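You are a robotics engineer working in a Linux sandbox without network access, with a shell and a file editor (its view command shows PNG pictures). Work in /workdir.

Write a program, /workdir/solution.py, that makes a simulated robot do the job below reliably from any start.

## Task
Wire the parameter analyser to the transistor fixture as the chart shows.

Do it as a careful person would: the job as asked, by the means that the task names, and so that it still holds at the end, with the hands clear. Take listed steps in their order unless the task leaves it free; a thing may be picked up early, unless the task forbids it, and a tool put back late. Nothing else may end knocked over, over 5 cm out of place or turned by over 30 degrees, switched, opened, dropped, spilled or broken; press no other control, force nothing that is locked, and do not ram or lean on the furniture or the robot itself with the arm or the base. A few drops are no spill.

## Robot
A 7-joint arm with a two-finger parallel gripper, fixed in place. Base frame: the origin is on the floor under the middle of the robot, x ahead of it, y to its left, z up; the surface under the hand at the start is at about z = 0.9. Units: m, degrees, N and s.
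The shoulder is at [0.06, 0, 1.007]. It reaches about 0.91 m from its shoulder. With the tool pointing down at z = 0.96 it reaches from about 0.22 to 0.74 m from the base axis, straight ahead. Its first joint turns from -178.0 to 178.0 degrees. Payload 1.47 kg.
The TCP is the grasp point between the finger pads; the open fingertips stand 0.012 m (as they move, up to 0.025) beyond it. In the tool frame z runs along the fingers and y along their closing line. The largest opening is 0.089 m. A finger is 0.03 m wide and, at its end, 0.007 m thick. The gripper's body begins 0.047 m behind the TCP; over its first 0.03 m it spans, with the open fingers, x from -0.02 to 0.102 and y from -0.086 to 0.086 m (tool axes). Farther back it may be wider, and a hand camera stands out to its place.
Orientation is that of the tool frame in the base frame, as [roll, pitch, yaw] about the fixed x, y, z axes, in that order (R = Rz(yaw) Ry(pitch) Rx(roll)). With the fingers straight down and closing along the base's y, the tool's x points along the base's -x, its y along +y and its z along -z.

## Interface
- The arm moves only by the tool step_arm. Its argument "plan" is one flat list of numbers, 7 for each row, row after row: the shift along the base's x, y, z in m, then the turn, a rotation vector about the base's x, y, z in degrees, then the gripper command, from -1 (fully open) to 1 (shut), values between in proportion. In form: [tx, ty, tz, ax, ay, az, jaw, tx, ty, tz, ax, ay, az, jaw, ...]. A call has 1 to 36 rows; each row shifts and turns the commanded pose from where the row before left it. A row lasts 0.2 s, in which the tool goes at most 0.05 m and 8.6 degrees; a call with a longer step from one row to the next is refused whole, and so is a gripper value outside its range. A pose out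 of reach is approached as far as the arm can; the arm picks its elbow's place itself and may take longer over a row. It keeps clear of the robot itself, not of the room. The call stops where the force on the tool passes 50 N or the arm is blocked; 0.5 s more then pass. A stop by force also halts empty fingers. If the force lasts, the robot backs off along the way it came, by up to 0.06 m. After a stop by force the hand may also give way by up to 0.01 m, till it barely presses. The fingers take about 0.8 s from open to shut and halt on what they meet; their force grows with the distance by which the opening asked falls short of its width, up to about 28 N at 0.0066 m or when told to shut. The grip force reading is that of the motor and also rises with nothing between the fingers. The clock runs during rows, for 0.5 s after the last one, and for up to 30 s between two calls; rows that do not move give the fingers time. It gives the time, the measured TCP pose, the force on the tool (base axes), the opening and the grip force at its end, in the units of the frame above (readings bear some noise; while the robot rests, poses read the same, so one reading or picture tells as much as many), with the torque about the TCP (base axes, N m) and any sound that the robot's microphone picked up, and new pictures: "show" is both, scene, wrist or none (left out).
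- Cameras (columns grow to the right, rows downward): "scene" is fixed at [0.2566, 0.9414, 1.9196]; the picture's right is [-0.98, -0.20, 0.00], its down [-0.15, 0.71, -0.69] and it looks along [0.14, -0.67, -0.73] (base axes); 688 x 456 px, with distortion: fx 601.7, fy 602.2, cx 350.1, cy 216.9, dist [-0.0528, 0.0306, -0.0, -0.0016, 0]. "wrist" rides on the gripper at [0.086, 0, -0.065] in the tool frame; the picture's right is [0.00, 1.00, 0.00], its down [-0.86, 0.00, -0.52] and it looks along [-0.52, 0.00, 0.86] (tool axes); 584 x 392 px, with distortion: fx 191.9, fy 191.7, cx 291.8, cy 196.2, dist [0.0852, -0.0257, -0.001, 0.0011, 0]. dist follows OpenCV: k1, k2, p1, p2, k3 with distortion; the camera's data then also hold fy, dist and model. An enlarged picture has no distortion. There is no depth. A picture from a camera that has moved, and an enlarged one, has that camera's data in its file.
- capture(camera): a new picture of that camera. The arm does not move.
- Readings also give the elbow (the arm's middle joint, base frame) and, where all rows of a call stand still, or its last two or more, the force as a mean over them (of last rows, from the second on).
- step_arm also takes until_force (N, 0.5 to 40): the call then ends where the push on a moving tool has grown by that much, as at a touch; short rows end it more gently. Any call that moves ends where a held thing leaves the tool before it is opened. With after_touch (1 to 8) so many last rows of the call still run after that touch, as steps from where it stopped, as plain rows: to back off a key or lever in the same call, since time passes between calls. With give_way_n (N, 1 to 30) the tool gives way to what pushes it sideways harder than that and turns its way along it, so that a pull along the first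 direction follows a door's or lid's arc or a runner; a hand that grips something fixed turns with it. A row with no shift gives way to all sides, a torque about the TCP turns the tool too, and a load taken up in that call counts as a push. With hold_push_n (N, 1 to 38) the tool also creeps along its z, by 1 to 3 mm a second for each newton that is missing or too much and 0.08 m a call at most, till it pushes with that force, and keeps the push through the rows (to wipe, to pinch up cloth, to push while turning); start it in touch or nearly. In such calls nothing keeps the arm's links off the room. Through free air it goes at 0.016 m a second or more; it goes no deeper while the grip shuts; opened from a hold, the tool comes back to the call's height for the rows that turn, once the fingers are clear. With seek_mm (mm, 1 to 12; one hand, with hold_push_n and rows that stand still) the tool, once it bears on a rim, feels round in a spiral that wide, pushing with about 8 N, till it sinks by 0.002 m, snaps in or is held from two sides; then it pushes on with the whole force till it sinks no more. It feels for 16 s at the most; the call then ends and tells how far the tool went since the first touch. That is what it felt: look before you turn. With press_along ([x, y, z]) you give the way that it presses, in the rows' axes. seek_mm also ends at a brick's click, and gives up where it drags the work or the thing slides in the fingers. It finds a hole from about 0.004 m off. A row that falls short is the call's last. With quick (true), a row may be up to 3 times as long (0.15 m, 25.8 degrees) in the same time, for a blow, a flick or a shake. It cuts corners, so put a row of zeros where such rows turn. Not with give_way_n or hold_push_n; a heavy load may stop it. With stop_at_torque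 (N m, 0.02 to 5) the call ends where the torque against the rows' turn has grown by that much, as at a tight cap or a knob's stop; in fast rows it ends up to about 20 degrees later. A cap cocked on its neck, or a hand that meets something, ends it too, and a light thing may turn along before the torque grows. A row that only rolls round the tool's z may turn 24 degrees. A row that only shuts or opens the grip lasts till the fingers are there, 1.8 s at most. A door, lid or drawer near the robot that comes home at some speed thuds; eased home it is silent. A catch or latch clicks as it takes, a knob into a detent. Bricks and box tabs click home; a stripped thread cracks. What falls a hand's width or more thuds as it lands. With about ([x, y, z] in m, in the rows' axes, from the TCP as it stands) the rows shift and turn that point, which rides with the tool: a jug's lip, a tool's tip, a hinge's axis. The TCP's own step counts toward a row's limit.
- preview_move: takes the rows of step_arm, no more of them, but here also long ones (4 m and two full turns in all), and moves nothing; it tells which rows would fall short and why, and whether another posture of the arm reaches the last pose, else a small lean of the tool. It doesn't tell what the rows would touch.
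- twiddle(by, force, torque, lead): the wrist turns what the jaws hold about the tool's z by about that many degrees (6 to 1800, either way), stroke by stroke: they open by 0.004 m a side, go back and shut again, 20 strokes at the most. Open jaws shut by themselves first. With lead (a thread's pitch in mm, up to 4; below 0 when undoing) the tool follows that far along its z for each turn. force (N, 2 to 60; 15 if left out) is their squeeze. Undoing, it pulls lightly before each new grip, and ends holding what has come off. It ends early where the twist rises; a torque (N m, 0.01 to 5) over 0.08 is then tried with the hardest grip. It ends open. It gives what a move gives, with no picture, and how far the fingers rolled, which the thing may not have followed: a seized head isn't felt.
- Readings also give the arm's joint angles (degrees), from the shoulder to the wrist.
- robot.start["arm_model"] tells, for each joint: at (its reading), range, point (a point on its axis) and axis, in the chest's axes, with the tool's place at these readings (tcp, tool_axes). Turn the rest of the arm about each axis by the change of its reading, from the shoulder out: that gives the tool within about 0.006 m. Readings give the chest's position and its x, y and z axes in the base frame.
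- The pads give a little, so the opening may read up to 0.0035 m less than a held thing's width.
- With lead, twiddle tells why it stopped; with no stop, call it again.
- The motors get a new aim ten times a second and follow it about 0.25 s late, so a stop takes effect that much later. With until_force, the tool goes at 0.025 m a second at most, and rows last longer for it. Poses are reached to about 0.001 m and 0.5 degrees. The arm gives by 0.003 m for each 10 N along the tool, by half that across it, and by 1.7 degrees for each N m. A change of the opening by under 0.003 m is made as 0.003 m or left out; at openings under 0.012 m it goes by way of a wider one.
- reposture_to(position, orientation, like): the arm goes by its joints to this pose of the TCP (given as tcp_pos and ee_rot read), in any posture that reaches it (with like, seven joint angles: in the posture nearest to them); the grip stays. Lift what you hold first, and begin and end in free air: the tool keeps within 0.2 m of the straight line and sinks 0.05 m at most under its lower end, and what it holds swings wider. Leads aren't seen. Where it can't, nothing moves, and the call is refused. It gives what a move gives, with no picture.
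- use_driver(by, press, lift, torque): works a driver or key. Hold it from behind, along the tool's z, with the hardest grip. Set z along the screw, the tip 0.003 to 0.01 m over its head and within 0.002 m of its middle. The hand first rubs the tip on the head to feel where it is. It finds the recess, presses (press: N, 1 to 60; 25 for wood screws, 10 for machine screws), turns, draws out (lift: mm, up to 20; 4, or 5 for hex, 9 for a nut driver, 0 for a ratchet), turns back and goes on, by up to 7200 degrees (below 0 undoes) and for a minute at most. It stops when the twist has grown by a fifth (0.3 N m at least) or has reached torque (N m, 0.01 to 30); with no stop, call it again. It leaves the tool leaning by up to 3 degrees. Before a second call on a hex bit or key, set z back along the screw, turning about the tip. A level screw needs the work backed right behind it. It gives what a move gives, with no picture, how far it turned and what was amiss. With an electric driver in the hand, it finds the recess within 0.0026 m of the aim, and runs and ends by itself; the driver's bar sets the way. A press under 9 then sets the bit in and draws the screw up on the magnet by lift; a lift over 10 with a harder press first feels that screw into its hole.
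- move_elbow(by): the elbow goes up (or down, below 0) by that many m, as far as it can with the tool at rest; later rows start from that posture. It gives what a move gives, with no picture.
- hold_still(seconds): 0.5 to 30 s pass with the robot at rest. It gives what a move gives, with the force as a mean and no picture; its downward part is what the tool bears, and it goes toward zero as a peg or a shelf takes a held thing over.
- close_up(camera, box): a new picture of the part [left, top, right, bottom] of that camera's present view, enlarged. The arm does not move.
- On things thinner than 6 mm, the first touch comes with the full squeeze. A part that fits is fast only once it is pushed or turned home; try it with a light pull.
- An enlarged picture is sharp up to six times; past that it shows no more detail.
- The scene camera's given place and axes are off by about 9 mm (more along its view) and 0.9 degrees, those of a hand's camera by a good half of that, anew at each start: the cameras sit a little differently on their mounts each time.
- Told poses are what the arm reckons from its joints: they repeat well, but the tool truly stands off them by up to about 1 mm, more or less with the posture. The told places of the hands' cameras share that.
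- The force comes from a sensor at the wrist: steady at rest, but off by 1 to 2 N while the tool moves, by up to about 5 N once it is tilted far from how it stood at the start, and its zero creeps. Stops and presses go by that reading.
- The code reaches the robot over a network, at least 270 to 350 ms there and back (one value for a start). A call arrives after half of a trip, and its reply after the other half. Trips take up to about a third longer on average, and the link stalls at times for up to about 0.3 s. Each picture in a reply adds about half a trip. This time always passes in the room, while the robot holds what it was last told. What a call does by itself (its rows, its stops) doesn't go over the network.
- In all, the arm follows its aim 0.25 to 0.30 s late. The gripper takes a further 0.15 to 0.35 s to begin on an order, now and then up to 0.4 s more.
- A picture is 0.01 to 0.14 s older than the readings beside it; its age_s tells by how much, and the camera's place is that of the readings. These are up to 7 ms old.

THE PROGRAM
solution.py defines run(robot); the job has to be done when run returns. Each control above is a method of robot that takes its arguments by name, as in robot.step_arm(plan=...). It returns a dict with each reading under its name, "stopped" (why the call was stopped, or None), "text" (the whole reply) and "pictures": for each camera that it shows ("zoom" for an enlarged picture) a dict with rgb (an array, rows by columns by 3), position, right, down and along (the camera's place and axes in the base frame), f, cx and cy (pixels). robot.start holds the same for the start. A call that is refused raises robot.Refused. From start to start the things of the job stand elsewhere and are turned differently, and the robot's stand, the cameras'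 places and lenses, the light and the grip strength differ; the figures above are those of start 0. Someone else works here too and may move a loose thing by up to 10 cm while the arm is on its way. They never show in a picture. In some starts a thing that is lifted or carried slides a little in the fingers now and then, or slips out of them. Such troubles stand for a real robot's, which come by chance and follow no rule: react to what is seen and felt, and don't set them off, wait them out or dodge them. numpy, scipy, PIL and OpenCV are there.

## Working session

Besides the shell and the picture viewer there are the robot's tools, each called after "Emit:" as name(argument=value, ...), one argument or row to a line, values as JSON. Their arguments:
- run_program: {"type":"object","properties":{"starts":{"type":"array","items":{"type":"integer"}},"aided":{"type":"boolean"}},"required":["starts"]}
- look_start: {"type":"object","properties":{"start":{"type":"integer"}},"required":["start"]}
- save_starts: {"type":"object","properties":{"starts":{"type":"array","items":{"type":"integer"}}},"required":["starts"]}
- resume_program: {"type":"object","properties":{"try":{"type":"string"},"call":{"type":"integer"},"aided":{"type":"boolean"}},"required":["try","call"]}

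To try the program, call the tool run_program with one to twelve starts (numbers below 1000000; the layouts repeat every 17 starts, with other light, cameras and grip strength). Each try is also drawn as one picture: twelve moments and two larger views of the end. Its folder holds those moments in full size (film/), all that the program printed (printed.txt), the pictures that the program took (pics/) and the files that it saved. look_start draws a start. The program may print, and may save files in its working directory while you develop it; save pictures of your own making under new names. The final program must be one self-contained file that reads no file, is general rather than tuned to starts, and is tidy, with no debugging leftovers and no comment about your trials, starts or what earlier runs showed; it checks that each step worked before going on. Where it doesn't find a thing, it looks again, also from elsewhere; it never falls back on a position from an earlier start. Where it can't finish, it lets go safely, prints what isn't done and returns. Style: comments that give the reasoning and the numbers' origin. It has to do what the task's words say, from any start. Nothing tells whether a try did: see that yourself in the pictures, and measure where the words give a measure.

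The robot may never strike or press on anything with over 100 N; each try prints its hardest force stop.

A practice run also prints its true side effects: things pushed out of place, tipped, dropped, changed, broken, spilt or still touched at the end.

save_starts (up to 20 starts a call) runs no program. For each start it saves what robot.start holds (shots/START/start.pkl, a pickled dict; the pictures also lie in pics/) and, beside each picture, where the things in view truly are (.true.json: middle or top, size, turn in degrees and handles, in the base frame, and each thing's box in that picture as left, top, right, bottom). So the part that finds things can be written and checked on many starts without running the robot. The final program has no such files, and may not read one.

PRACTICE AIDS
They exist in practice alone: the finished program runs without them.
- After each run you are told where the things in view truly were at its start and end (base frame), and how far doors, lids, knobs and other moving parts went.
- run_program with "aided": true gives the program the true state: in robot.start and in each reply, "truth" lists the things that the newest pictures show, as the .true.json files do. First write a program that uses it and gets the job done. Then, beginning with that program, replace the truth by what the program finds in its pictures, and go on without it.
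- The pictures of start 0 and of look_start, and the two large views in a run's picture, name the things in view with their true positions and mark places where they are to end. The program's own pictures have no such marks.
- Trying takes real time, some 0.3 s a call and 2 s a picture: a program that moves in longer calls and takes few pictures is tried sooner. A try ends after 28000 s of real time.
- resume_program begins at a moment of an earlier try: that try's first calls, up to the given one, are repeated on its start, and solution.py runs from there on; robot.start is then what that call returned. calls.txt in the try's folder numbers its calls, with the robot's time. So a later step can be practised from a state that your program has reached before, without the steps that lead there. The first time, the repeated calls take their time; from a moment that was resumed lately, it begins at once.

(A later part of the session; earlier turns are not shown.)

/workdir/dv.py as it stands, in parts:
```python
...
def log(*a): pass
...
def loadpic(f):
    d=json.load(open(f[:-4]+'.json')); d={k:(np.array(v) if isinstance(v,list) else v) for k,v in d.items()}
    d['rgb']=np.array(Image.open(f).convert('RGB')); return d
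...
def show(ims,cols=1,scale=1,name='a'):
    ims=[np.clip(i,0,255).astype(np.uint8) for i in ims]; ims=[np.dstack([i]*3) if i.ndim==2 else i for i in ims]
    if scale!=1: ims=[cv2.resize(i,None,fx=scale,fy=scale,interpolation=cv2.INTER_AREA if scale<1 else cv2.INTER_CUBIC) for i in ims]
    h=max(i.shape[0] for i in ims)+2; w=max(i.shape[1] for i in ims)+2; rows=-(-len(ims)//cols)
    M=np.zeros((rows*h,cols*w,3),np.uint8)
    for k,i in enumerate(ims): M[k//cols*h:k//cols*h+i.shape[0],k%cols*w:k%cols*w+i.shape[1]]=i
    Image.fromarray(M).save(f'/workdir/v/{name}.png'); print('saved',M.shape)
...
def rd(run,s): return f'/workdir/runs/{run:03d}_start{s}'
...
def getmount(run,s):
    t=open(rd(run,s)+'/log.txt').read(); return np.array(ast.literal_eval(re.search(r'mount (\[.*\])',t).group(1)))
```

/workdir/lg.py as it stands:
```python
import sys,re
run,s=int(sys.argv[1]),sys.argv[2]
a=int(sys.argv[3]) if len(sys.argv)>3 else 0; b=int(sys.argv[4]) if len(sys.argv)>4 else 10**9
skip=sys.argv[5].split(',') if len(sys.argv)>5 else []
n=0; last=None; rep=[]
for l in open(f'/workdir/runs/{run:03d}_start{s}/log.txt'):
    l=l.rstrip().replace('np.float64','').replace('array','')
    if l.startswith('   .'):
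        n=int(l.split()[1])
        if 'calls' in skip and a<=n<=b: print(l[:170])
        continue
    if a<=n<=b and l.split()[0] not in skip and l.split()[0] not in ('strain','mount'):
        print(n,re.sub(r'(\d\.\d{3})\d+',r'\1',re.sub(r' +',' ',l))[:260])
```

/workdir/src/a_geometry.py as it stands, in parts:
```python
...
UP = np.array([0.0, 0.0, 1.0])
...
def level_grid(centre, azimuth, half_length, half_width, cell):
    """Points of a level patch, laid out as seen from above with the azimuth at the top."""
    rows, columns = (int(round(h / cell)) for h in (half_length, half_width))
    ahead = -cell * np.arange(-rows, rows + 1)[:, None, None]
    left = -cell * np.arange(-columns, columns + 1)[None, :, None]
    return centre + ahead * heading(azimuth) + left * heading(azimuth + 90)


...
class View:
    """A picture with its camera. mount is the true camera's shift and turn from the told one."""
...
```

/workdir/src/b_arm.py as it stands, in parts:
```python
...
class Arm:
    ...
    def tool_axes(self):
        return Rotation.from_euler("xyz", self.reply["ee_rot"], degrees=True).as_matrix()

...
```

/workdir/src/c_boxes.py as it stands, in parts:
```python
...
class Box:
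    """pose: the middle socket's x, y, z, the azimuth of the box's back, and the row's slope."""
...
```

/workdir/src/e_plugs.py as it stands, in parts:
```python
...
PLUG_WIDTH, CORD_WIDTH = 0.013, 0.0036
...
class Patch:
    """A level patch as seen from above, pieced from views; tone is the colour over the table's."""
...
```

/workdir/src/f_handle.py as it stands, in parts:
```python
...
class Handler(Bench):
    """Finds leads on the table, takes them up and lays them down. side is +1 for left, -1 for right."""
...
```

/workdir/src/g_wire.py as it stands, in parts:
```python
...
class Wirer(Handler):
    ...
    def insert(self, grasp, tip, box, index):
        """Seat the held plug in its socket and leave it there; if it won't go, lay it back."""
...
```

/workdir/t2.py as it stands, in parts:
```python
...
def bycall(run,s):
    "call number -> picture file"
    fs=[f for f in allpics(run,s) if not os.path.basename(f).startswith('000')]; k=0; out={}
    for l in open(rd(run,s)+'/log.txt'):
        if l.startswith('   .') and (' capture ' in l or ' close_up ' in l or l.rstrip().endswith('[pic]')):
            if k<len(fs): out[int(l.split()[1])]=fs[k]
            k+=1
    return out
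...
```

```bash
cd /workdir && cat > t19.py <<'EOF'
from t2 import *
D=[]
for s in (34,35,36,37,38,39,40,41,42,44,47,48):
    b=bycall(33,s); n=0; seq=[]
    for l in open(rd(33,s)+'/log.txt'):
        w=l.split()
        if not w: continue
        if w[0]=='.': n=int(w[1]); continue
        if w[0]=='=====': 
            if len(seq)==3: D.append(np.r_[seq[1].tcp-seq[0].tcp,seq[2].tcp-seq[1].tcp]*1000)
            seq=[]
        if w[0]=='hover': seq.append(View(loadpic(b[n])))
D=np.array(D); np.set_printoptions(precision=2); print(D[:12]); print(D.std(0))
EOF
python3 t19.py; python3 - <<'EOF'
import pickle,sys
sys.path.insert(0,'/workdir')
from t16 import *
H=pickle.load(open('/workdir/v/hov.pkl','rb'))
for h in H[:60]:
    v=h['view']; ac=v.tool_axes[:,1]; al=np.cross(ac,UP)
    e=v.tcp+v.tool_axes@h['tip']-h['socket']-UP*0.014
    if h['push'][0][:2]=='st': print(h['s'],h['n'],(np.array([e@ac,e@al])*1e3).round(1),h['touch'],h['push'])
EOF
```

```text
[[ 0.39  0.71  1.25 -0.68 -0.95 -0.03]
 [ 1.41  1.65  0.83 -0.18 -0.33  0.09]
 [ 1.13 -0.12 -0.26  0.1  -0.49  0.28]
 [-0.11 -0.65  0.68  0.3  -0.4  -0.42]
 [ 0.43 -0.3  -1.49  0.2   0.41 -0.  ]
 [ 1.3   0.81  2.3   0.1  -0.39 -0.58]
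 [ 1.13  1.08 -0.83 -0.1   1.01  0.08]
 [ 0.5   1.61 -0.89 -0.1  -0.5   0.29]
 [ 0.78  0.62 -0.34 -0.11 -0.03 -0.51]
 [ 2.15  0.35  0.01 -0.   -0.29  0.41]
 [ 0.33 -1.44 -0.43 -0.21  0.56 -0.63]
 [ 1.12 -0.05 -1.47 -0.29  0.23  0.41]]
[0.69 0.96 1.15 0.39 0.44 0.35]
34 598 [ 0.2 -0.3] 0.5 ['stuck 3.1:2(0) 4.9:3(1) 7.4:4(1) 8.4:5(1) 9.3:8(1) 10.4:9(1) 10.8:12(1) 11.9:14(2) R 12.0:12(3) 12.0:16(2) 12.2:20(3)', 'seated 0.2:4(3) 0.3:7(2) 0.3:10(3) 1.6:12(1) 1.7:15(2) R 1.9:14(2) 1.9:17(1) 3.3:19(2)']
35 110 [-0.3 -0. ] -0.1 ['stuck 3.7:3(1) 4.0:5(1) 4.7:8(2) 8.1:7(0) 8.2:10(2) 8.6:12(1) 9.2:14(1) R 10.0:13(1) 10.1:15(0) 10.1:19(2) 10.3:21(2)', 'seated 0.0:3(1) 0.1:6(2) 0.1:8(2) 0.2:11(1) 0.2:14(1) R 1.1:13(1) 1.2:16(3) 3.2:16(1)']
35 254 [ 0.2 -0.5] -0.2 ['stuck 3.9:3(2) 4.0:5(2) 4.5:8(2) 7.5:6(1) 7.9:9(2) 8.3:12(2) 8.8:14(1) R 9.4:13(1) 9.5:16(2) 9.6:19(3) 9.9:20(2)', 'seated -0.1:4(2) -0.1:6(2) 0.2:10(2) 0.2:12(2) 0.1:15(1) R 0.6:14(1) 0.7:16(2) 2.7:18(2) 4.3:18(1)']
35 368 [-0.6 -0.5] -0.9 ['stuck 3.3:3(1) 3.5:5(1) 4.1:7(1) 7.3:6(1) 7.7:9(2) 8.0:12(1) 8.4:13(1) R 9.4:13(2) 9.3:15(3) 9.5:18(1) 9.7:20(1)', 'seated 0.1:3(1) 0.1:7(3) 0.3:9(2) 0.3:12(1) 0.2:14(2) R 1.0:13(1) 1.0:16(2) 2.5:17(1) 3.9:17(1)']
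35 566 [ 0.1 -1.7] -0.9 ['stuck 2.7:2(1) 3.7:6(3) 4.5:8(1) 7.3:6(1) 7.9:10(3) 8.4:13(1) 9.2:17(3) R 9.9:15(2) 9.9:18(3) 10.1:22(3)', 'seated -0.1:5(2) -0.1:9(4) 0.0:13(4) 0.0:16(3) R 1.2:14(0) 2.1:16(4) 3.9:17(2)']
36 426 [-1.3  1.1] -0.5 ['stuck 3.2:3(1) 3.6:6(2) 4.6:7(2) 7.7:6(1) 7.8:8(1) 8.4:12(2) 8.9:14(1) R 9.5:13(1) 9.5:16(2) 9.7:19(3)', 'seated 0.0:4(3) 0.2:7(2) 0.2:9(2) 0.2:12(2) 0.2:15(3) R 0.7:14(2) 1.5:17(2) 3.1:17(2)']
36 473 [0.8 1.2] 0.5 ['stuck 3.6:3(1) 3.9:6(1) 4.4:6(1) 7.8:6(1) 8.1:9(3) 8.5:10(1) 8.7:13(1) 9.0:15(3) R 10.0:14(2) 10.0:17(0) 10.0:19(2)', 'seated -0.1:4(1) -0.2:6(2) 0.0:9(1) 0.0:11(2) -0.1:14(3) R 0.8:13(1) 1.0:15(1) 3.5:16(1)']
36 710 [-0.7  0.8] 0.3 ['stuck 3.4:2(3) 3.4:6(4) 4.4:7(2) 6.6:7(2) 7.5:8(2) 8.0:11(3) 8.1:12(2) 8.8:14(1) R 10.1:13(2) 10.1:16(3) 10.1:18(1) 10.6:21(3)', 'seated -0.1:3(4) 0.4:6(3) 0.4:8(3) 0.5:11(2) 0.4:13(2) 0.4:16(1) R 1.5:15(2) 2.0:16(2) 4.0:16(1)']
37 81 [0.6 0. ] -0.8 ['stuck 3.2:3(1) 3.5:4(2) 4.3:7(2) 4.7:9(2) 8.3:7(1) 8.2:10(2) 8.5:13(2) R 9.4:12(1) 9.5:14(2) 9.6:17(3) 9.6:19(1) 10.3:22(3)', 'seated 0.1:4(2) 0.2:6(1) 0.2:8(2) 0.1:11(2) 0.2:12(1) 0.4:16(2) R 1.4:15(1) 1.7:16(1) 4.5:18(1)']
37 131 [1.9 0.8] -0.3 ['stuck 3.0:3(0) 3.3:5(2) 3.8:6(0) 4.7:9(1) 7.7:8(0) 7.7:10(2) 8.0:13(3) 8.5:15(1) R 9.1:14(1) 9.2:17(2) 9.2:18(2) 9.4:20(2)', 'seated 0.0:2(1) 0.1:6(3) 0.2:8(2) 0.2:11(2) 0.1:14(2) R 0.6:12(1) 0.6:16(2) 2.3:16(2) 3.9:16(1)']
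37 263 [ 0.2 -0.4] -0.0 ['stuck 3.5:2(1) 4.2:5(1) 4.7:7(1) 5.1:8(1) 8.1:8(1) 8.3:10(1) 8.6:12(1) 9.0:14(2) R 9.9:14(2) 10.1:17(3) 10.2:19(2) 10.4:21(2)', 'seated -0.1:4(3) 0.1:6(3) 0.2:7(1) 0.1:11(2) 0.0:14(1) R 0.7:12(1) 0.9:14(1) 3.2:15(2)']
37 415 [ 0.8 -0.6] -0.8 ['stuck 3.6:3(3) 4.1:6(2) 4.8:7(1) 8.2:6(1) 8.3:9(2) 8.7:12(3) 9.1:14(2) R 10.0:13(3) 10.1:14(1) 10.3:17(0) 10.2:19(1)', 'seated 0.0:3(1) 0.1:6(2) 0.0:8(1) 0.1:11(2) 0.2:15(3) R 1.7:12(2) 2.8:14(1)']
37 708 [ 1.4 -1. ] 0.1 ['stuck 2.7:3(1) 3.5:4(2) 3.9:6(2) 4.7:8(2) 8.1:7(0) 8.1:10(1) 8.4:12(2) 8.9:14(1) R 9.8:13(1) 9.7:16(2) 9.8:18(1) 10.1:21(1)', 'seated 0.0:3(2) 0.2:6(3) 0.1:8(0) -0.1:11(2) -0.1:13(1) -0.1:16(2) R 1.9:14(1) 3.7:14(1)']
```

```bash
cd /workdir && for a in "34 20 160" "44 20 165" "48 20 200"; do set -- $a; echo "--- $a"; python3 lg.py 33 $1 $2 $3 "stands,rough,others,close,landed,width,tip,hover,touch,take,ease" | cut -c1-150 ; done
```

```text
--- 34 20 160
20 chart analyser [0 0 0 1 2 3 4] [0.1 0. 1. 0.99 0.99 0.99 0.99] [0.01 0. 0.28 0.29 0.16 0.31 0.17]
20 chart fixture [0 5 2 0 3 1 5] [0. 0. 0.96 0.95 0.95 0.95 0.88] [0. 0.05 0.4 0.57 0.62 0.4 0.15]
20 chart analyser [0 0 1 2 3 4 5] [0. 1. 0.99 0.99 0.99 0.99 0.96] [0. 0.28 0.29 0.16 0.31 0.17 0.75]
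20 chart fixture [5 2 0 3 1 5 6] [0. 0.96 0.95 0.95 0.95 0.88 0.97] [0.05 0.4 0.57 0.62 0.4 0.15 0.48]
20 chart analyser [0 1 2 3 4 5 6] [1. 0.99 0.99 0.99 0.99 0.96 0.97] [0.28 0.29 0.16 0.31 0.17 0.75 0.82]
20 chart fixture [2 0 3 1 5 6 4] [0.96 0.95 0.95 0.95 0.88 0.97 0.91] [0.4 0.57 0.62 0.4 0.15 0.48 0.45]
20 CHART [('red', 0, 2), ('orange', 1, 0), ('blue', 2, 3), ('green', 3, 1), ('yellow', 4, 5), ('black', 5, 6), ('white', 6, 4)]
24 beside [('yellow', ([-0.043, 0.253]), (85.4), 0.89), ('white', ([-0.125, 0.105]), (101.4), 0.8)]
28 beside [('yellow', ([-0.080, -0.052]), (95.4), 0.53), ('yellow', ([-0.079, -0.067]), (-88.6), 0.49), ('white', ([ 0.002, -0.198]), (-77.1), 0.92)]
28 ===== slide [0.02 0.042] 15
28 ===== blue fixture 3
58 push seated 3.9:4(1) 4.7:5(0) 7.9:5(0) 8.3:8(1) 8.9:9(1) 10.1:12(2) 10.2:15(3) R 11.8:13(3) 12.7:15(1) 14.4:16(1)
64 handle 0.013 [2.7 0. 1. ]
66 go miss [31.5 -0.2] tipped 10.7 hand 17.4 yaw -4.7 load [15.7 -4.5 2.1] w 0.013
68 go miss [31.3 -0.1] tipped 13.8 hand 21.0 yaw -5.0 load [20.3 -7.8 -3.3] w 0.013
70 go miss [11.5 10.3] tipped 5.2 hand 12.1 yaw 2.8 load [ 7.3 4.4 10. ] w 0.015
83 measured fixture [ 0.644 -0.220 0.955 7.276 -0.000] 0.942
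83 TROUBLE the fixture did not tip
87 in front [1. 0.]
87 ===== slide [0.009 0.054] 15
91 handle 0.013 [0.6 0.3 0.4]
93 go miss [ 9.8 12.9] tipped 11.2 hand 15.6 yaw -2.0 load [14.1 -2.4 2.8] w 0.014
95 go miss [ 9.9 12.8] tipped 13.9 hand 19.1 yaw -2.0 load [19.6 -5.3 -2.3] w 0.013
97 go miss [-9.6 20.4] tipped 7.0 hand 10.5 yaw 5.5 load [ 5.9 5.9 10.3] w 0.015
108 measured fixture [ 0.666 -0.230 0.955 15.479 0.001] 0.965
111 in front [1. 1.]
111 ===== slide [-0.015 -0.015] 0
115 handle 0.013 [-0.1 0.1 0. ]
116 go miss [-57.4 21.1] tipped 0.0 hand 0.1 yaw 15.5 load [ 0.1 -0.1 0. ] w 0.013
118 go miss [-53.1 19.4] tipped 0.0 hand -0.1 yaw 15.1 load [-16.4 6.9 0.2] w 0.013
120 go miss [-41.8 15.5] tipped 0.0 hand 0.3 yaw 13.9 load [-15.9 6.5 -0.1] w 0.013
122 go miss [-30. 11.3] tipped 0.0 hand 0.1 yaw 12.8 load [-15.6 6.3 0.1] w 0.013
124 go miss [-18.4 7.4] tipped 0.0 hand 0.1 yaw 11.9 load [-15. 6.2 0.2] w 0.013
126 go miss [-7.5 3.3] tipped 0.0 hand 0.2 yaw 11.0 load [-14.8 6.6 0. ] w 0.012
128 go miss [0.1 0.3] tipped 0.0 hand 0.1 yaw 10.4 load [-15.4 6.6 0. ] w 0.012
138 measured fixture [ 0.608 -0.209 0.955 10.305 0.000] 0.972
138 ===== slide [0.015 0.015] 0
142 handle 0.013 [-1.6 -2.4 -1. ]
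143 go miss [30.2 0.3] tipped 0.0 hand 0.9 yaw 10.5 load [1.6 2.4 1. ] w 0.013
145 go miss [30.1 0.2] tipped 0.0 hand 0.6 yaw 10.6 load [25.8 -3.2 -4.5] w 0.013
147 go miss [17. 1.7] tipped 0.0 hand 0.5 yaw 12.3 load [18.6 1.1 -2.2] w 0.014
149 go miss [3.8 0.8] tipped 0.0 hand 0.6 yaw 12.8 load [15. 2.9 -1.5] w 0.013
151 go miss [3.8 0.9] tipped 0.0 hand 0.6 yaw 12.8 load [21.1 2.3 -2.7] w 0.014
153 go miss [0.3 0.9] tipped 0.0 hand 0.9 yaw 13.4 load [20.2 4.2 -2.4] w 0.014
--- 44 20 165
20 chart analyser [0 4 0 1 2 3 4] [0. 0.21 0.98 0.99 0.97 1. 0.99] [0. 0.04 0.27 0.3 0.12 0.29 0.17]
20 chart fixture [0 4 2 0 3 1 5] [0. 0.06 0.98 0.98 0.98 0.98 0.96] [0. 0. 0.4 0.63 0.78 0.43 0.27]
20 chart analyser [4 0 1 2 3 4 5] [0.21 0.98 0.99 0.97 1. 0.99 0.97] [0.04 0.27 0.3 0.12 0.29 0.17 0.72]
20 chart fixture [4 2 0 3 1 5 6] [0.06 0.98 0.98 0.98 0.98 0.96 0.98] [0. 0.4 0.63 0.78 0.43 0.27 0.56]
20 chart analyser [0 1 2 3 4 5 6] [0.98 0.99 0.97 1. 0.99 0.97 0.97] [0.27 0.3 0.12 0.29 0.17 0.72 0.83]
20 chart fixture [2 0 3 1 5 6 4] [0.98 0.98 0.98 0.98 0.96 0.98 0.98] [0.4 0.63 0.78 0.43 0.27 0.56 0.29]
20 CHART [('red', 0, 2), ('orange', 1, 0), ('blue', 2, 3), ('green', 3, 1), ('yellow', 4, 5), ('black', 5, 6), ('white', 6, 4)]
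24 beside [('yellow', ([-0.084 , 0.114]), (99.9), 0.91)]
28 beside [('yellow', ([ 0.037, -0.214]), (-80.1), 0.9)]
28 ===== slide [0.042 0.081] 15
28 ===== blue fixture 3
55 push seated 3.8:4(2) 5.8:3(0) 7.5:4(0) 8.3:7(1) 9.6:9(3) 10.2:12(1) 13.8:9(0)
61 handle 0.013 [-0.8 0.1 0.8]
63 go miss [61.6 1.4] tipped 12.6 hand 17.4 yaw -8.4 load [17. -4.7 -0.4] w 0.013
65 go miss [61. 1.3] tipped 14.9 hand 20.7 yaw -8.6 load [22.7 -7.8 -5.7] w 0.013
67 go miss [42.9 10.9] tipped 9.0 hand 12.9 yaw -0.9 load [9.5 3.4 6.9] w 0.014
69 go miss [43. 10.4] tipped 11.6 hand 16.6 yaw -1.0 load [15.8 1.2 0.8] w 0.013
71 go miss [42.9 10.1] tipped 14.1 hand 19.3 yaw -1.2 load [21.6 -0.1 -3.7] w 0.013
73 go miss [24. 13.6] tipped 9.0 hand 12.7 yaw 5.3 load [5. 8.9 7.7] w 0.014
75 go miss [24. 12.8] tipped 11.0 hand 15.6 yaw 5.2 load [ 9.6 11. 4.8] w 0.013
77 go miss [23.8 12.4] tipped 12.7 hand 17.8 yaw 5.2 load [13.9 13.1 0.3] w 0.013
79 go miss [23.7 11.6] tipped 14.8 hand 20.6 yaw 5.2 load [18.4 15. -3.7] w 0.013
81 go miss [ -9.4 -17.3] tipped 1.4 hand 6.0 yaw -5.9 load [ 3.9 -2.9 16.2] w 0.016
93 measured fixture [ 0.683 -0.177 0.955 3.898 -0.000] 0.930
93 TROUBLE the fixture did not tip
97 in front [1. 1.]
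97 ===== slide [-0.015 -0.015] 0
101 handle 0.013 [0.5 0.2 0.1]
102 go miss [-85.4 -18.5] tipped 0.0 hand 0.5 yaw 3.2 load [-0.5 -0.2 -0.1] w 0.013
104 go miss [-81.8 -18.9] tipped 0.0 hand 0.8 yaw 3.1 load [-16.9 1. 0.2] w 0.013
106 go miss [-70.9 -18.5] tipped 0.0 hand 0.6 yaw 3.1 load [-17. -1.9 -0.1] w 0.013
108 go miss [-58.4 -17.2] tipped 0.0 hand 0.6 yaw 3.3 load [-15.1 -2.4 0.7] w 0.013
110 go miss [-48.3 -15.3] tipped 0.0 hand 0.6 yaw 3.4 load [-16.4 -4. 0.2] w 0.013
112 go miss [-37.7 -13.1] tipped 0.0 hand 0.6 yaw 3.2 load [-17.8 -5.3 0.2] w 0.013
114 go miss [-25.4 -9.9] tipped 0.0 hand 0.7 yaw 3.1 load [-15. -7.7 0.1] w 0.013
116 go miss [-14.4 -5.6] tipped 0.0 hand 0.8 yaw 5.5 load [-14.6 -8.4 -0.3] w 0.013
118 go miss [-3.5 -2.5] tipped 0.0 hand 1.0 yaw 2.7 load [-16.3 -9.3 0.4] w 0.013
120 go miss [-3.6 -2.6] tipped 0.0 hand 0.9 yaw 2.7 load [-23.2 -10.5 0.1] w 0.013
122 go miss [ 2.5 -0.3] tipped 0.0 hand 1.0 yaw 0.9 load [-19.7 -13. -0.5] w 0.013
131 measured fixture [ 0.596 -0.195 0.955 1.287 -0.003] 0.901
137 measured fixture [ 0.596 -0.195 0.955 1.282 -0.001] 0.967
137 ===== slide [0.015 0.015] 0
141 handle 0.013 [ 0.4 -0.1 0. ]
142 go miss [31.6 -0.1] tipped 0.0 hand 0.1 yaw 0.5 load [-0.4 0.1 0. ] w 0.013
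144 go miss [29.6 0.4] tipped 0.0 hand -0.1 yaw 0.5 load [21. -4.6 -6.5] w 0.013
146 go miss [18. 1.8] tipped 0.0 hand -0.4 yaw 1.1 load [20.6 -2.9 -6.4] w 0.013
148 go miss [8.1 2.5] tipped 0.0 hand -0.7 yaw 1.5 load [25.7 -2.7 -6. ] w 0.013
150 go miss [-0.2 2.7] tipped 0.0 hand -1.4 yaw 1.8 load [23.5 0.3 -5.2] w 0.013
160 measured fixture [ 0.627 -0.198 0.955 2.541 -0.000] 0.973
165 ===== blue analyser 2
--- 48 20 200
20 chart analyser [0 4 0 1 2 3 4] [0. 0.21 0.99 1. 0.99 0.99 0.99] [0. 0.07 0.27 0.29 0.16 0.3 0.17]
20 chart fixture [0 5 2 0 3 1 5] [0. 0.03 0.95 0.96 0.97 0.97 0.98] [0. 0.07 0.41 0.63 0.8 0.42 0.23]
20 chart analyser [4 0 1 2 3 4 5] [0.21 0.99 1. 0.99 0.99 0.99 0.97] [0.07 0.27 0.29 0.16 0.3 0.17 0.74]
20 chart fixture [5 2 0 3 1 5 6] [0.03 0.95 0.96 0.97 0.97 0.98 0.99] [0.07 0.41 0.63 0.8 0.42 0.23 0.53]
20 chart analyser [0 1 2 3 4 5 6] [0.99 1. 0.99 0.99 0.99 0.97 0.97] [0.27 0.29 0.16 0.3 0.17 0.74 0.83]
20 chart fixture [2 0 3 1 5 6 4] [0.95 0.96 0.97 0.97 0.98 0.99 0.96] [0.41 0.63 0.8 0.42 0.23 0.53 0.3 ]
20 CHART [('red', 0, 2), ('orange', 1, 0), ('blue', 2, 3), ('green', 3, 1), ('yellow', 4, 5), ('black', 5, 6), ('white', 6, 4)]
24 beside [('yellow', ([-0.078, 0.133]), (99.2), 0.91)]
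28 beside [('yellow', ([ 0.044, -0.196]), (-77.8), 0.84)]
28 ===== slide [0.027 0.085] 15
28 ===== blue fixture 3
57 push seated 3.0:3(1) 4.1:6(2) 6.8:5(1) 8.1:8(2) 8.6:10(1) 9.2:13(2) 11.0:14(3) R 11.9:11(0) 13.0:14(3)
63 handle 0.013 [-0.3 0.7 0. ]
65 go miss [55.6 -0.5] tipped 12.7 hand 17.7 yaw -12.8 load [15.2 -2.9 0.4] w 0.013
67 go miss [39.1 9.2] tipped 6.7 hand 14.7 yaw -5.7 load [3.9 1. 8.3] w 0.013
69 go miss [39. 8.5] tipped 10.1 hand 15.0 yaw -6.0 load [13.4 0.2 4.2] w 0.013
71 go miss [38.9 8.3] tipped 13.0 hand 18.3 yaw -6.1 load [18.3 -1.9 -0.4] w 0.013
73 go miss [19.9 16.5] tipped 7.5 hand 12.8 yaw 1.4 load [5.7 6.3 9.4] w 0.014
75 go miss [20.4 15.7] tipped 10.0 hand 14.9 yaw 1.5 load [10.7 7.6 4.7] w 0.013
77 go miss [19.9 15.2] tipped 12.3 hand 18.2 yaw 1.4 load [15.2 9.1 0.9] w 0.013
79 go miss [19.4 14.4] tipped 14.4 hand 20.6 yaw 1.3 load [19.1 10. -1.9] w 0.012
81 go miss [2.3 0.1] tipped 10.6 hand 15.2 yaw -4.3 load [11.1 -0.8 5.2] w 0.013
89 measured fixture [ 0.722 -0.144 0.956 6.508 -0.001 ] 0.855
95 measured fixture [ 0.722 -0.143 0.956 6.533 -0.001] 0.944
98 in front [1. 0.]
98 ===== slide [0.047 0.090] 15
102 handle 0.013 [-0.6 -1.3 0.4]
104 go miss [11.5 1.9] tipped 13.5 hand 17.6 yaw -2.5 load [15. -0.7 2.4] w 0.013
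106 go miss [11.3 1.9] tipped 15.2 hand 19.8 yaw -2.6 load [21.2 -3.3 -3. ] w 0.013
108 go miss [11.3 2.1] tipped 15.2 hand 19.8 yaw -2.6 load [22.2 -4.3 -4.1] w 0.013
110 go miss [4.1 5.1] tipped 14.4 hand 18.7 yaw 0.2 load [18.1 -0.8 -2.4] w 0.013
112 go miss [3.6 5.1] tipped 13.9 hand 18.6 yaw 0.3 load [19.8 -1.5 -3.7] w 0.013
114 go miss [3.7 5.2] tipped 14.2 hand 18.5 yaw 0.3 load [21.5 -1. -4.9] w 0.013
116 go miss [3.8 5.3] tipped 14.7 hand 18.9 yaw 0.2 load [ 29.2 -0.6 -11.9] w 0.013
127 measured fixture [ 0.725 -0.147 0.955 8.822 -0.001] 0.785
133 measured fixture [ 0.724 -0.147 0.955 8.798 -0.001] 0.944
133 TROUBLE the fixture is stuck
137 in front [1. 1.]
137 ===== slide [-0.015 -0.015] 0
141 handle 0.013 [ 0.1 -0.4 0. ]
142 go miss [-75.7 5.8] tipped 0.0 hand 0.3 yaw 9.5 load [-0.1 0.4 0. ] w 0.013
144 go miss [-70.9 4.8] tipped 0.0 hand 0.4 yaw 9.2 load [-17.4 3.9 0.3] w 0.012
146 go miss [-59. 2.9] tipped 0.0 hand 0.6 yaw 8.4 load [-17.8 3.1 0.2] w 0.012
148 go miss [-48. 1.9] tipped 0.0 hand 0.5 yaw 7.6 load [-17.8 2.1 0.1] w 0.012
150 go miss [-35.9 0.8] tipped 0.0 hand 0.7 yaw 6.9 load [-17.8 1.2 0.4] w 0.012
152 go miss [-23.6 -0.1] tipped 0.0 hand 0.5 yaw 5.8 load [-17.6 1.9 0.1] w 0.012
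154 go miss [-11.6 -0.5] tipped 0.0 hand 0.8 yaw 4.9 load [-18.5 0.9 0. ] w 0.012
156 go miss [-0.2 -0.8] tipped 0.0 hand 0.8 yaw 3.5 load [-18.9 0.3 0. ] w 0.012
164 measured fixture [ 0.650 -0.140 0.956 2.197 -0.002] 0.880
170 measured fixture [ 0.650 -0.140 0.956 2.204 -0.000] 0.967
170 ===== slide [0.015 0.015] 0
174 handle 0.012 [-0.5 0. 0.2]
175 go miss [29.4 -1. ] tipped 0.0 hand 0.3 yaw 3.3 load [ 0.5 0. -0.2] w 0.012
177 go miss [27.4 -1. ] tipped 0.0 hand -0.1 yaw 3.2 load [22.2 -3.9 -5.4] w 0.013
179 go miss [16.3 0.9] tipped 0.0 hand 0.1 yaw 4.0 load [23.4 -2.9 -5.3] w 0.013
181 go miss [4.6 2.4] tipped 0.0 hand 0.1 yaw 5.6 load [22.9 -1.4 -5. ] w 0.013
183 go miss [-0.3 2.7] tipped 0.0 hand -0.0 yaw 6.0 load [22.4 1.6 -4.3] w 0.013
191 measured fixture [ 0.68 -0.144 0.956 4.793 -0.001] 0.895
197 measured fixture [ 0.680 -0.144 0.955 4.803 0.000] 0.954
```

```bash
cd /workdir && python3 lg.py 33 38 200 214 "calls,rough" | cut -c1-200; python3 lg.py 33 34 376 386 "calls,rough" | cut -c1-200;  python3 lg.py 33 36 507 530 "calls,rough" | cut -c1-200; python3 lg.py 33 44 826 842 "calls,rough" | cut -c1-200
```

```text
   . 200 step 394.1 [0.5637, -0.4664, 1.0962] F [-0.1, 0.1, -0.8] w 0.0121 q [117, -58, -126, 20, -16, 97, -66]  out of reach, approached as far as the arm can: row 3 (ro
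   . 201 repo 399.0 [0.4226, 0.0467, 1.2618] F [0.1, 0.4, -0.6] w 0.0121 q [7, -2, 19, 73, -30, 122, 107]
   . 202 step 401.8 [0.5746, -0.1239, 1.0182] F [0.1, 0.5, -0.8] w 0.0121 q [-5, 9, 4, 100, -32, 74, 104]
   . 203 close_up wrist
203 close [(([ 0.571, -0.174, 0.909]), (-96.1), 0.95)]
203 others [('orange', ([ 0.504 , -0.177, 0.909]), (-97.6), 0.83)]
203 take [ 0.571 -0.174 0.901] az -66 tilt 50 roll 0 open 0.034 crowding 6.9
   . 204 step 406.2 [0.5638, -0.1581, 0.9501] F [0.2, 0.4, -0.8] w 0.0339 q [-6, 2, 2, 129, -70, 45, 112]
   . 205 step 409.1 [0.5643, -0.1574, 0.9278] F [0.0, 0.6, 0.2] w 0.0339 q [-6, 4, 1, 129, -72, 44, 116] stopped in row 10: the force on the tool changed by as much
205 landed -0.4
   . 206 step 410.2 [0.5646, -0.1575, 0.9321] F [0.2, 0.5, -0.6] w 0.0339 q [-6, 4, 1, 129, -72, 44, 115]
   . 207 step 411.9 [0.5642, -0.1568, 0.9327] F [1.6, 1.0, 1.6] w 0.0133 q [-6, 3, 1, 129, -72, 44, 115]  [pic]
207 width 0.013
207 tip [ 9.966 0. 51.346]
   . 208 step 415.6 [0.5572, -0.163, 0.9886] F [0.7, 3.5, -1.5] w 0.0133 q [-8, -2, 0, 125, -44, 44, 105] stopped in row 7: the force on the tool changed by as much a
208 caught [ 0.7 3.5 -1.5] [ 0.557 -0.163 0.988]
   . 209 step 416.6 [0.5645, -0.159, 0.9888] F [0.2, 0.7, -0.6] w 0.0133 q [-8, -1, 0, 123, -44, 45, 105]
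   . 210 close_up wrist
   . 211 step 421.6 [0.5393, -0.1936, 1.0721] F [0.0, 0.4, -0.7] w 0.0 q [-13, -8, -13, 116, 16, 52, 101] stopped in row 19: the held thing left the tool; the command hea
211 TROUBLE the lead slipped out
   . 212 step 423.0 [0.5392, -0.1937, 1.0718] F [-0.2, 0.6, -0.5] w 0.0109 q [-13, -8, -13, 116, 16, 52, 101]
   . 213 step 424.2 [0.5394, -0.1933, 1.1411] F [0.1, 0.7, -0.5] w 0.0109 q [-13, -8, -13, 105, 14, 63, 105]
213 ===== yellow fixture 5
   . 214 repo 427.2 [0.3798, 0.0058, 1.2609] F [0.4, 0.4, -0.6] w 0.0109 q [1, -45, 0, 116, 0, 77, 0]
   . 376 step 717.3 [0.5345, -0.2583, 0.9497] F [-0.4, 0.0, 0.0] w 0.0341 q [-20, 0, -5, 133, -85, 23, 106]
   . 377 step 720.3 [0.535, -0.2582, 0.9271] F [-0.3, 0.1, 0.8] w 0.0341 q [-20, 2, -5, 133, -90, 23, 113] stopped in row 10: the force on the tool changed by as much
377 landed -0.2
   . 378 step 721.3 [0.535, -0.2583, 0.9311] F [-0.1, -0.4, -0.1] w 0.0341 q [-20, 1, -5, 133, -90, 23, 111]
   . 379 step 722.7 [0.5349, -0.2569, 0.9318] F [0.6, 1.8, 1.7] w 0.0132 q [-20, 1, -5, 133, -90, 23, 112]  [pic]
379 width 0.013
379 tip [11.627 0. 53.620]
   . 380 step 725.9 [0.5341, -0.2592, 0.9726] F [0.4, 2.8, -0.4] w 0.0132 q [-19, -3, -6, 132, -66, 24, 94] stopped in row 4: the force on the tool changed by as much a
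380 caught [ 0.4 2.8 -0.4] [ 0.534 -0.259 0.972]
   . 381 step 726.9 [0.5348, -0.2594, 0.9721] F [0.1, 3.3, -0.4] w 0.0132 q [-19, -3, -5, 132, -67, 24, 95]
   . 382 close_up wrist
   . 383 step 732.7 [0.5218, -0.312, 1.0741] F [-0.1, -0.1, 0.2] w 0.0 q [-23, 6, -20, 97, 27, 68, 74] stopped in row 22: the held thing left the tool; the command heard:
383 TROUBLE the lead slipped out
   . 384 step 734.1 [0.5218, -0.3121, 1.0741] F [0.0, 0.0, 0.2] w 0.0108 q [-23, 6, -20, 97, 27, 68, 74]
   . 385 step 735.5 [0.5216, -0.3125, 1.14] F [-0.2, 0.4, 0.2] w 0.0108 q [-24, 7, -21, 86, 26, 78, 78]
385 ===== yellow fixture 5
   . 386 repo 738.1 [0.3805, -0.0003, 1.2599] F [-0.1, 0.1, -0.5] w 0.0108 q [0, -45, 0, 117, 0, 77, 0]
   . 507 step 1078.2 [0.5868, 0.2609, 1.1732] F [-0.8, 1.7, 2.2] w 0.024 q [18, 4, 20, 90, -38, 67, -112]
507 ===== green fixture 1
   . 508 repo 1081.5 [0.3801, -0.0094, 1.2605] F [-0.9, 1.6, 1.5] w 0.024 q [-1, -45, 0, 117, 0, 77, 0]
   . 509 step 1083.2 [0.3804, -0.0093, 1.2605] F [-0.8, 1.6, 1.4] w 0.012 q [-1, -45, 0, 117, 0, 77, 0]
   . 510 capture wrist
   . 511 close_up wrist
   . 512 close_up wrist
   . 513 repo 1088.5 [0.406, 0.0272, 1.2609] F [-0.6, 1.3, 1.8] w 0.012 q [22, -19, 3, 93, -31, 107, 87]
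   . 514 step 1091.2 [0.553, -0.1368, 1.0174] F [-0.6, 1.6, 2.1] w 0.012 q [11, -3, -16, 119, -35, 55, 83]
   . 515 close_up wrist
515 close [(([ 0.57 , -0.184, 0.908]), (-71.4), 0.86)]
515 others []
515 take [ 0.57 -0.184 0.900] az -61 tilt 50 roll 0 open 0.026 crowding 33.1
   . 516 step 1095.7 [0.5618, -0.1677, 0.9483] F [-0.9, 2.3, 3.6] w 0.026 q [7, 0, -15, 131, -74, 39, 110]
   . 517 step 1098.1 [0.5616, -0.1676, 0.9341] F [-0.7, 2.1, 4.8] w 0.026 q [7, 1, -16, 132, -76, 37, 113] stopped in row 8: the force on the tool changed by as much a
517 landed 6.6
   . 518 step 1099.1 [0.5617, -0.1677, 0.9355] F [-0.7, 2.3, 3.8] w 0.026 q [7, 1, -16, 132, -76, 38, 113]
   . 519 step 1100.8 [0.5617, -0.1678, 0.936] F [-0.7, 1.7, 4.6] w 0.0132 q [7, 1, -16, 132, -76, 38, 113]  [pic]
519 width 0.013
519 tip [ 7.277 0. 54.135]
   . 520 step 1106.5 [0.5458, -0.11, 1.0119] F [0.7, 0.6, 1.5] w 0.0136 q [9, -9, -16, 126, -26, 45, 113] stopped in row 10: the force on the tool changed by as much
520 caught [0.7 0.6 1.5] [ 0.545 -0.11 1.011]
   . 521 step 1107.6 [0.5482, -0.1193, 1.0114] F [-0.5, 1.4, 1.1] w 0.0136 q [9, -8, -16, 125, -25, 45, 112]
   . 522 close_up wrist
   . 523 step 1112.4 [0.5254, -0.0333, 1.0715] F [4.7, -7.8, -1.8] w 0.0136 q [10, -28, -17, 141, 13, 29, 147]
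   . 524 step 1120.8 [0.5613, -0.1683, 0.9573] F [-0.7, 2.6, 3.0] w 0.0136 q [3, 0, -12, 131, -74, 40, 110]
   . 525 step 1122.9 [0.5615, -0.1677, 0.9404] F [-0.7, 2.4, 3.2] w 0.0132 q [3, 1, -12, 131, -76, 39, 113] stopped in row 7: the force on the tool changed by as much a
   . 526 step 1124.6 [0.5615, -0.168, 0.9407] F [-1.0, 2.0, 3.4] w 0.024 q [3, 1, -12, 132, -76, 39, 113]
   . 527 step 1127.5 [0.5611, -0.1692, 1.1398] F [-0.6, 1.7, 3.4] w 0.024 q [5, -12, -9, 117, -54, 56, 81]
527 TROUBLE the plug did not go into the fixture: the lead is caught
   . 528 step 1128.6 [0.5611, -0.1691, 1.1399] F [-0.7, 1.7, 3.4] w 0.024 q [5, -12, -9, 117, -54, 56, 81]
528 ===== green fixture 1
   . 529 repo 1131.3 [0.3799, -0.009, 1.2598] F [-0.9, 1.4, 1.4] w 0.024 q [-1, -45, 0, 117, 0, 77, 0]
   . 530 step 1133.0 [0.3806, -0.0098, 1.2599] F [-0.6, 1.4, 1.3] w 0.012 q [-1, -45, 0, 117, 0, 77, 0]
   . 826 step 1673.8 [0.536, 0.1606, 1.1711] F [1.4, 0.4, -0.2] w 0.024 q [7, -17, 19, 113, -27, 55, -123]
826 ===== black analyser 5
   . 827 repo 1677.3 [0.3801, -0.0011, 1.2593] F [0.9, 0.3, -0.3] w 0.024 q [0, -45, 0, 117, 0, 77, 0]
   . 828 step 1679.0 [0.38, -0.0012, 1.2594] F [1.0, 0.0, -0.1] w 0.012 q [0, -45, 0, 117, 0, 77, 0]
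   . 829 capture wrist
   . 830 close_up wrist
   . 831 close_up wrist
   . 832 repo 1684.6 [0.4212, -0.0409, 1.2591] F [0.7, 0.3, 0.0] w 0.012 q [25, -8, -45, 78, 25, 116, -101]
   . 833 step 1687.3 [0.3884, 0.183, 1.018] F [0.8, 0.4, 0.1] w 0.012 q [30, -27, -15, 140, 26, 61, -86]
   . 834 close_up wrist
834 close [(([0.387, 0.234, 0.908]), (91.4), 0.91)]
834 others [('black', ([0.387, 0.199, 0.908]), (-91.6), 0.55)]
834 relocate to [0.418 0.26 0.900] swing 0.0 failures 0
834 take [0.387 0.234 0.900] az 291 tilt 15 roll -20 open 0.03 crowding 0.0
   . 835 step 1700.7 [0.3947, 0.2405, 0.9558] F [1.3, 0.4, -0.6] w 0.03 q [-11, 15, 56, 106, -17, 90, 117]
   . 836 step 1703.5 [0.3947, 0.2407, 0.9328] F [0.8, 0.5, 1.1] w 0.03 q [-10, 16, 55, 108, -18, 87, 118] stopped in row 9: the force on the tool changed by as much a
836 landed -0.4
   . 837 step 1704.6 [0.3947, 0.2405, 0.9337] F [1.0, 0.5, 0.1] w 0.03 q [-10, 16, 55, 108, -18, 87, 118]
   . 838 step 1706.0 [0.3955, 0.241, 0.9349] F [1.0, 1.1, 4.1] w 0.0139 q [-10, 16, 55, 108, -18, 87, 118]  [pic]
838 width 0.013
   . 839 step 1707.5 [0.3956, 0.2403, 0.9388] F [1.2, 0.5, 0.5] w 0.0 q [-10, 15, 55, 108, -18, 87, 118] stopped in row 2: the held thing left the tool; the commande
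839 TROUBLE the lead slipped out
   . 840 step 1708.9 [0.3962, 0.2405, 0.9402] F [1.8, 0.4, 3.1] w 0.0108 q [-10, 15, 55, 108, -18, 87, 117]
   . 841 step 1711.1 [0.3956, 0.2394, 1.1405] F [1.4, 0.2, 0.1] w 0.0108 q [-4, 16, 57, 73, -18, 121, 114]
841 ===== black analyser 5
   . 842 repo 1714.4 [0.3799, -0.0006, 1.2592] F [0.9, 0.5, -0.4] w 0.0108 q [0, -45, 0, 117, 0, 77, 0]
```

```bash
cd /workdir && cat t13.py; cat > t20.py <<'EOF'
from t2 import *
def bench(run,s):
    t=open(rd(run,s)+'/log.txt').read()
    bx=ast.literal_eval(re.search(r'boxes (\[\[.*\]\])',t).group(1))
    w=Handler.__new__(Handler); w.boxes=[Box('analyser',.07,bx[0]),Box('fixture',.055,bx[1])]
    w.table=float(re.search(r'table (\S+)',t).group(1)); w.azimuth=float(re.search(r' az (\S+)',t).group(1)); w.tried_places=[]
    class A: width=0.012
    w.arm=A(); w.arm.mount=getmount(run,s); return w
def mapat(run,s,n,w=None):
    "map from the overlook whose last picture is call n"
    w=w or bench(run,s); b=bycall(run,s); ks=[k for k in b if k<=n][-3:]
    vs=[View(loadpic(b[k]),w.arm.mount) for k in ks]; level=UP*(w.table+PLUG_WIDTH/2)
    w.map=Patch(vs,level_grid(w.ahead*0.5+level,w.azimuth,0.32,0.62,0.0015),w.hidden); return w
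def roughs(run,s):
    n=0; out=[]
    for l in open(rd(run,s)+'/log.txt'):
        w=l.split()
        if w and w[0]=='.': n=int(w[1])
        if w and w[0]=='=====': col=w[1]
        if w and w[0]=='rough': out.append((n,col))
    return out
if __name__=='__main__':
    L=[]
    for s in (34,35,36,37,38,39,40,41,42,44,47,48):
        w=mapat(33,s,roughs(33,s)[0][0]); g=w.map.ground
        warm=(g[...,0]-g[...,2])/g.mean(-1).clip(0.3)
        a=np.clip(w.map.tone*170,0,255); off=(warm>0.07)|(g.mean(-1)<0.6); a[off]=a[off]*0.5+[100,0,0]
        L.append(a)
    show(L,3,0.7)
EOF
python3 t20.py
```

```text
from t2 import *
class FakeArm:
    width=0.012
def bench(run,s):
    t=open(rd(run,s)+'/log.txt').read(); m=re.search(r'boxes (\[\[.*\]\]) table (\S+) az (\S+)',t); b=ast.literal_eval(m.group(1))
    w=Handler.__new__(Freer); w.arm=FakeArm(); w.table=float(m.group(2)); w.azimuth=float(m.group(3)); w.boxes=[Box('analyser',.07,b[0]),Box('fixture',.055,b[1])]
    return w
def crossings(patch):
    masks={c:np.uint8(patch.paint(c)>0.4) for c in COLOURS}
    reach=int(0.016/patch.cell); gaps={}
    for c,mask in masks.items():
        closed=np.zeros_like(mask)
        for angle in range(0,180,10):
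            line=np.zeros((2*reach+1,)*2,np.uint8); end=np.rint(reach*heading(angle)[:2]).astype(int)
            cv2.line(line,tuple((reach-end).tolist()),tuple((reach+end).tolist()),1); line|=line[::-1,::-1]
            closed|=cv2.morphologyEx(mask,cv2.MORPH_CLOSE,line)
        gaps[c]=closed>mask
    return masks,gaps
if __name__=='__main__':
    ims=[]
    for s in (17,21,22,24,25,26,28,29,30,31,32):
        m=getmount(32,s); f=after(32,s,'rough')[0]; w=bench(32,s)
        v=View(loadpic(f),m); fs=allpics(32,s); v0=View(loadpic(fs[fs.index(f)-1]),m)
        g=level_grid(w.ahead*0.5+UP*(w.table+0.0065),w.azimuth,0.32,0.62,0.0015)
        p=Patch([v0,v],g,w.hidden); masks,gaps=crossings(p)
        front=(w.room(g)>0.01)&(g@w.ahead<0.6)&(g@w.ahead>0.26)&(np.abs(g@w.left)<0.42)
        out=[]
        for a in COLOURS:
            for b in COLOURS:
                if a<b:
                    core=lambda c:(p.paint(c)>0.7)&front
                    x,y=(core(a)&gaps[b]).sum(),(core(b)&gaps[a]).sum()
                    if x+y>1: out.append(f"{a[:3]}>{b[:3]} {x}:{y}" if x>y else f"{b[:3]}>{a[:3]} {y}:{x}")
        print(s%17,out)
saved (1204, 1743, 3)
```

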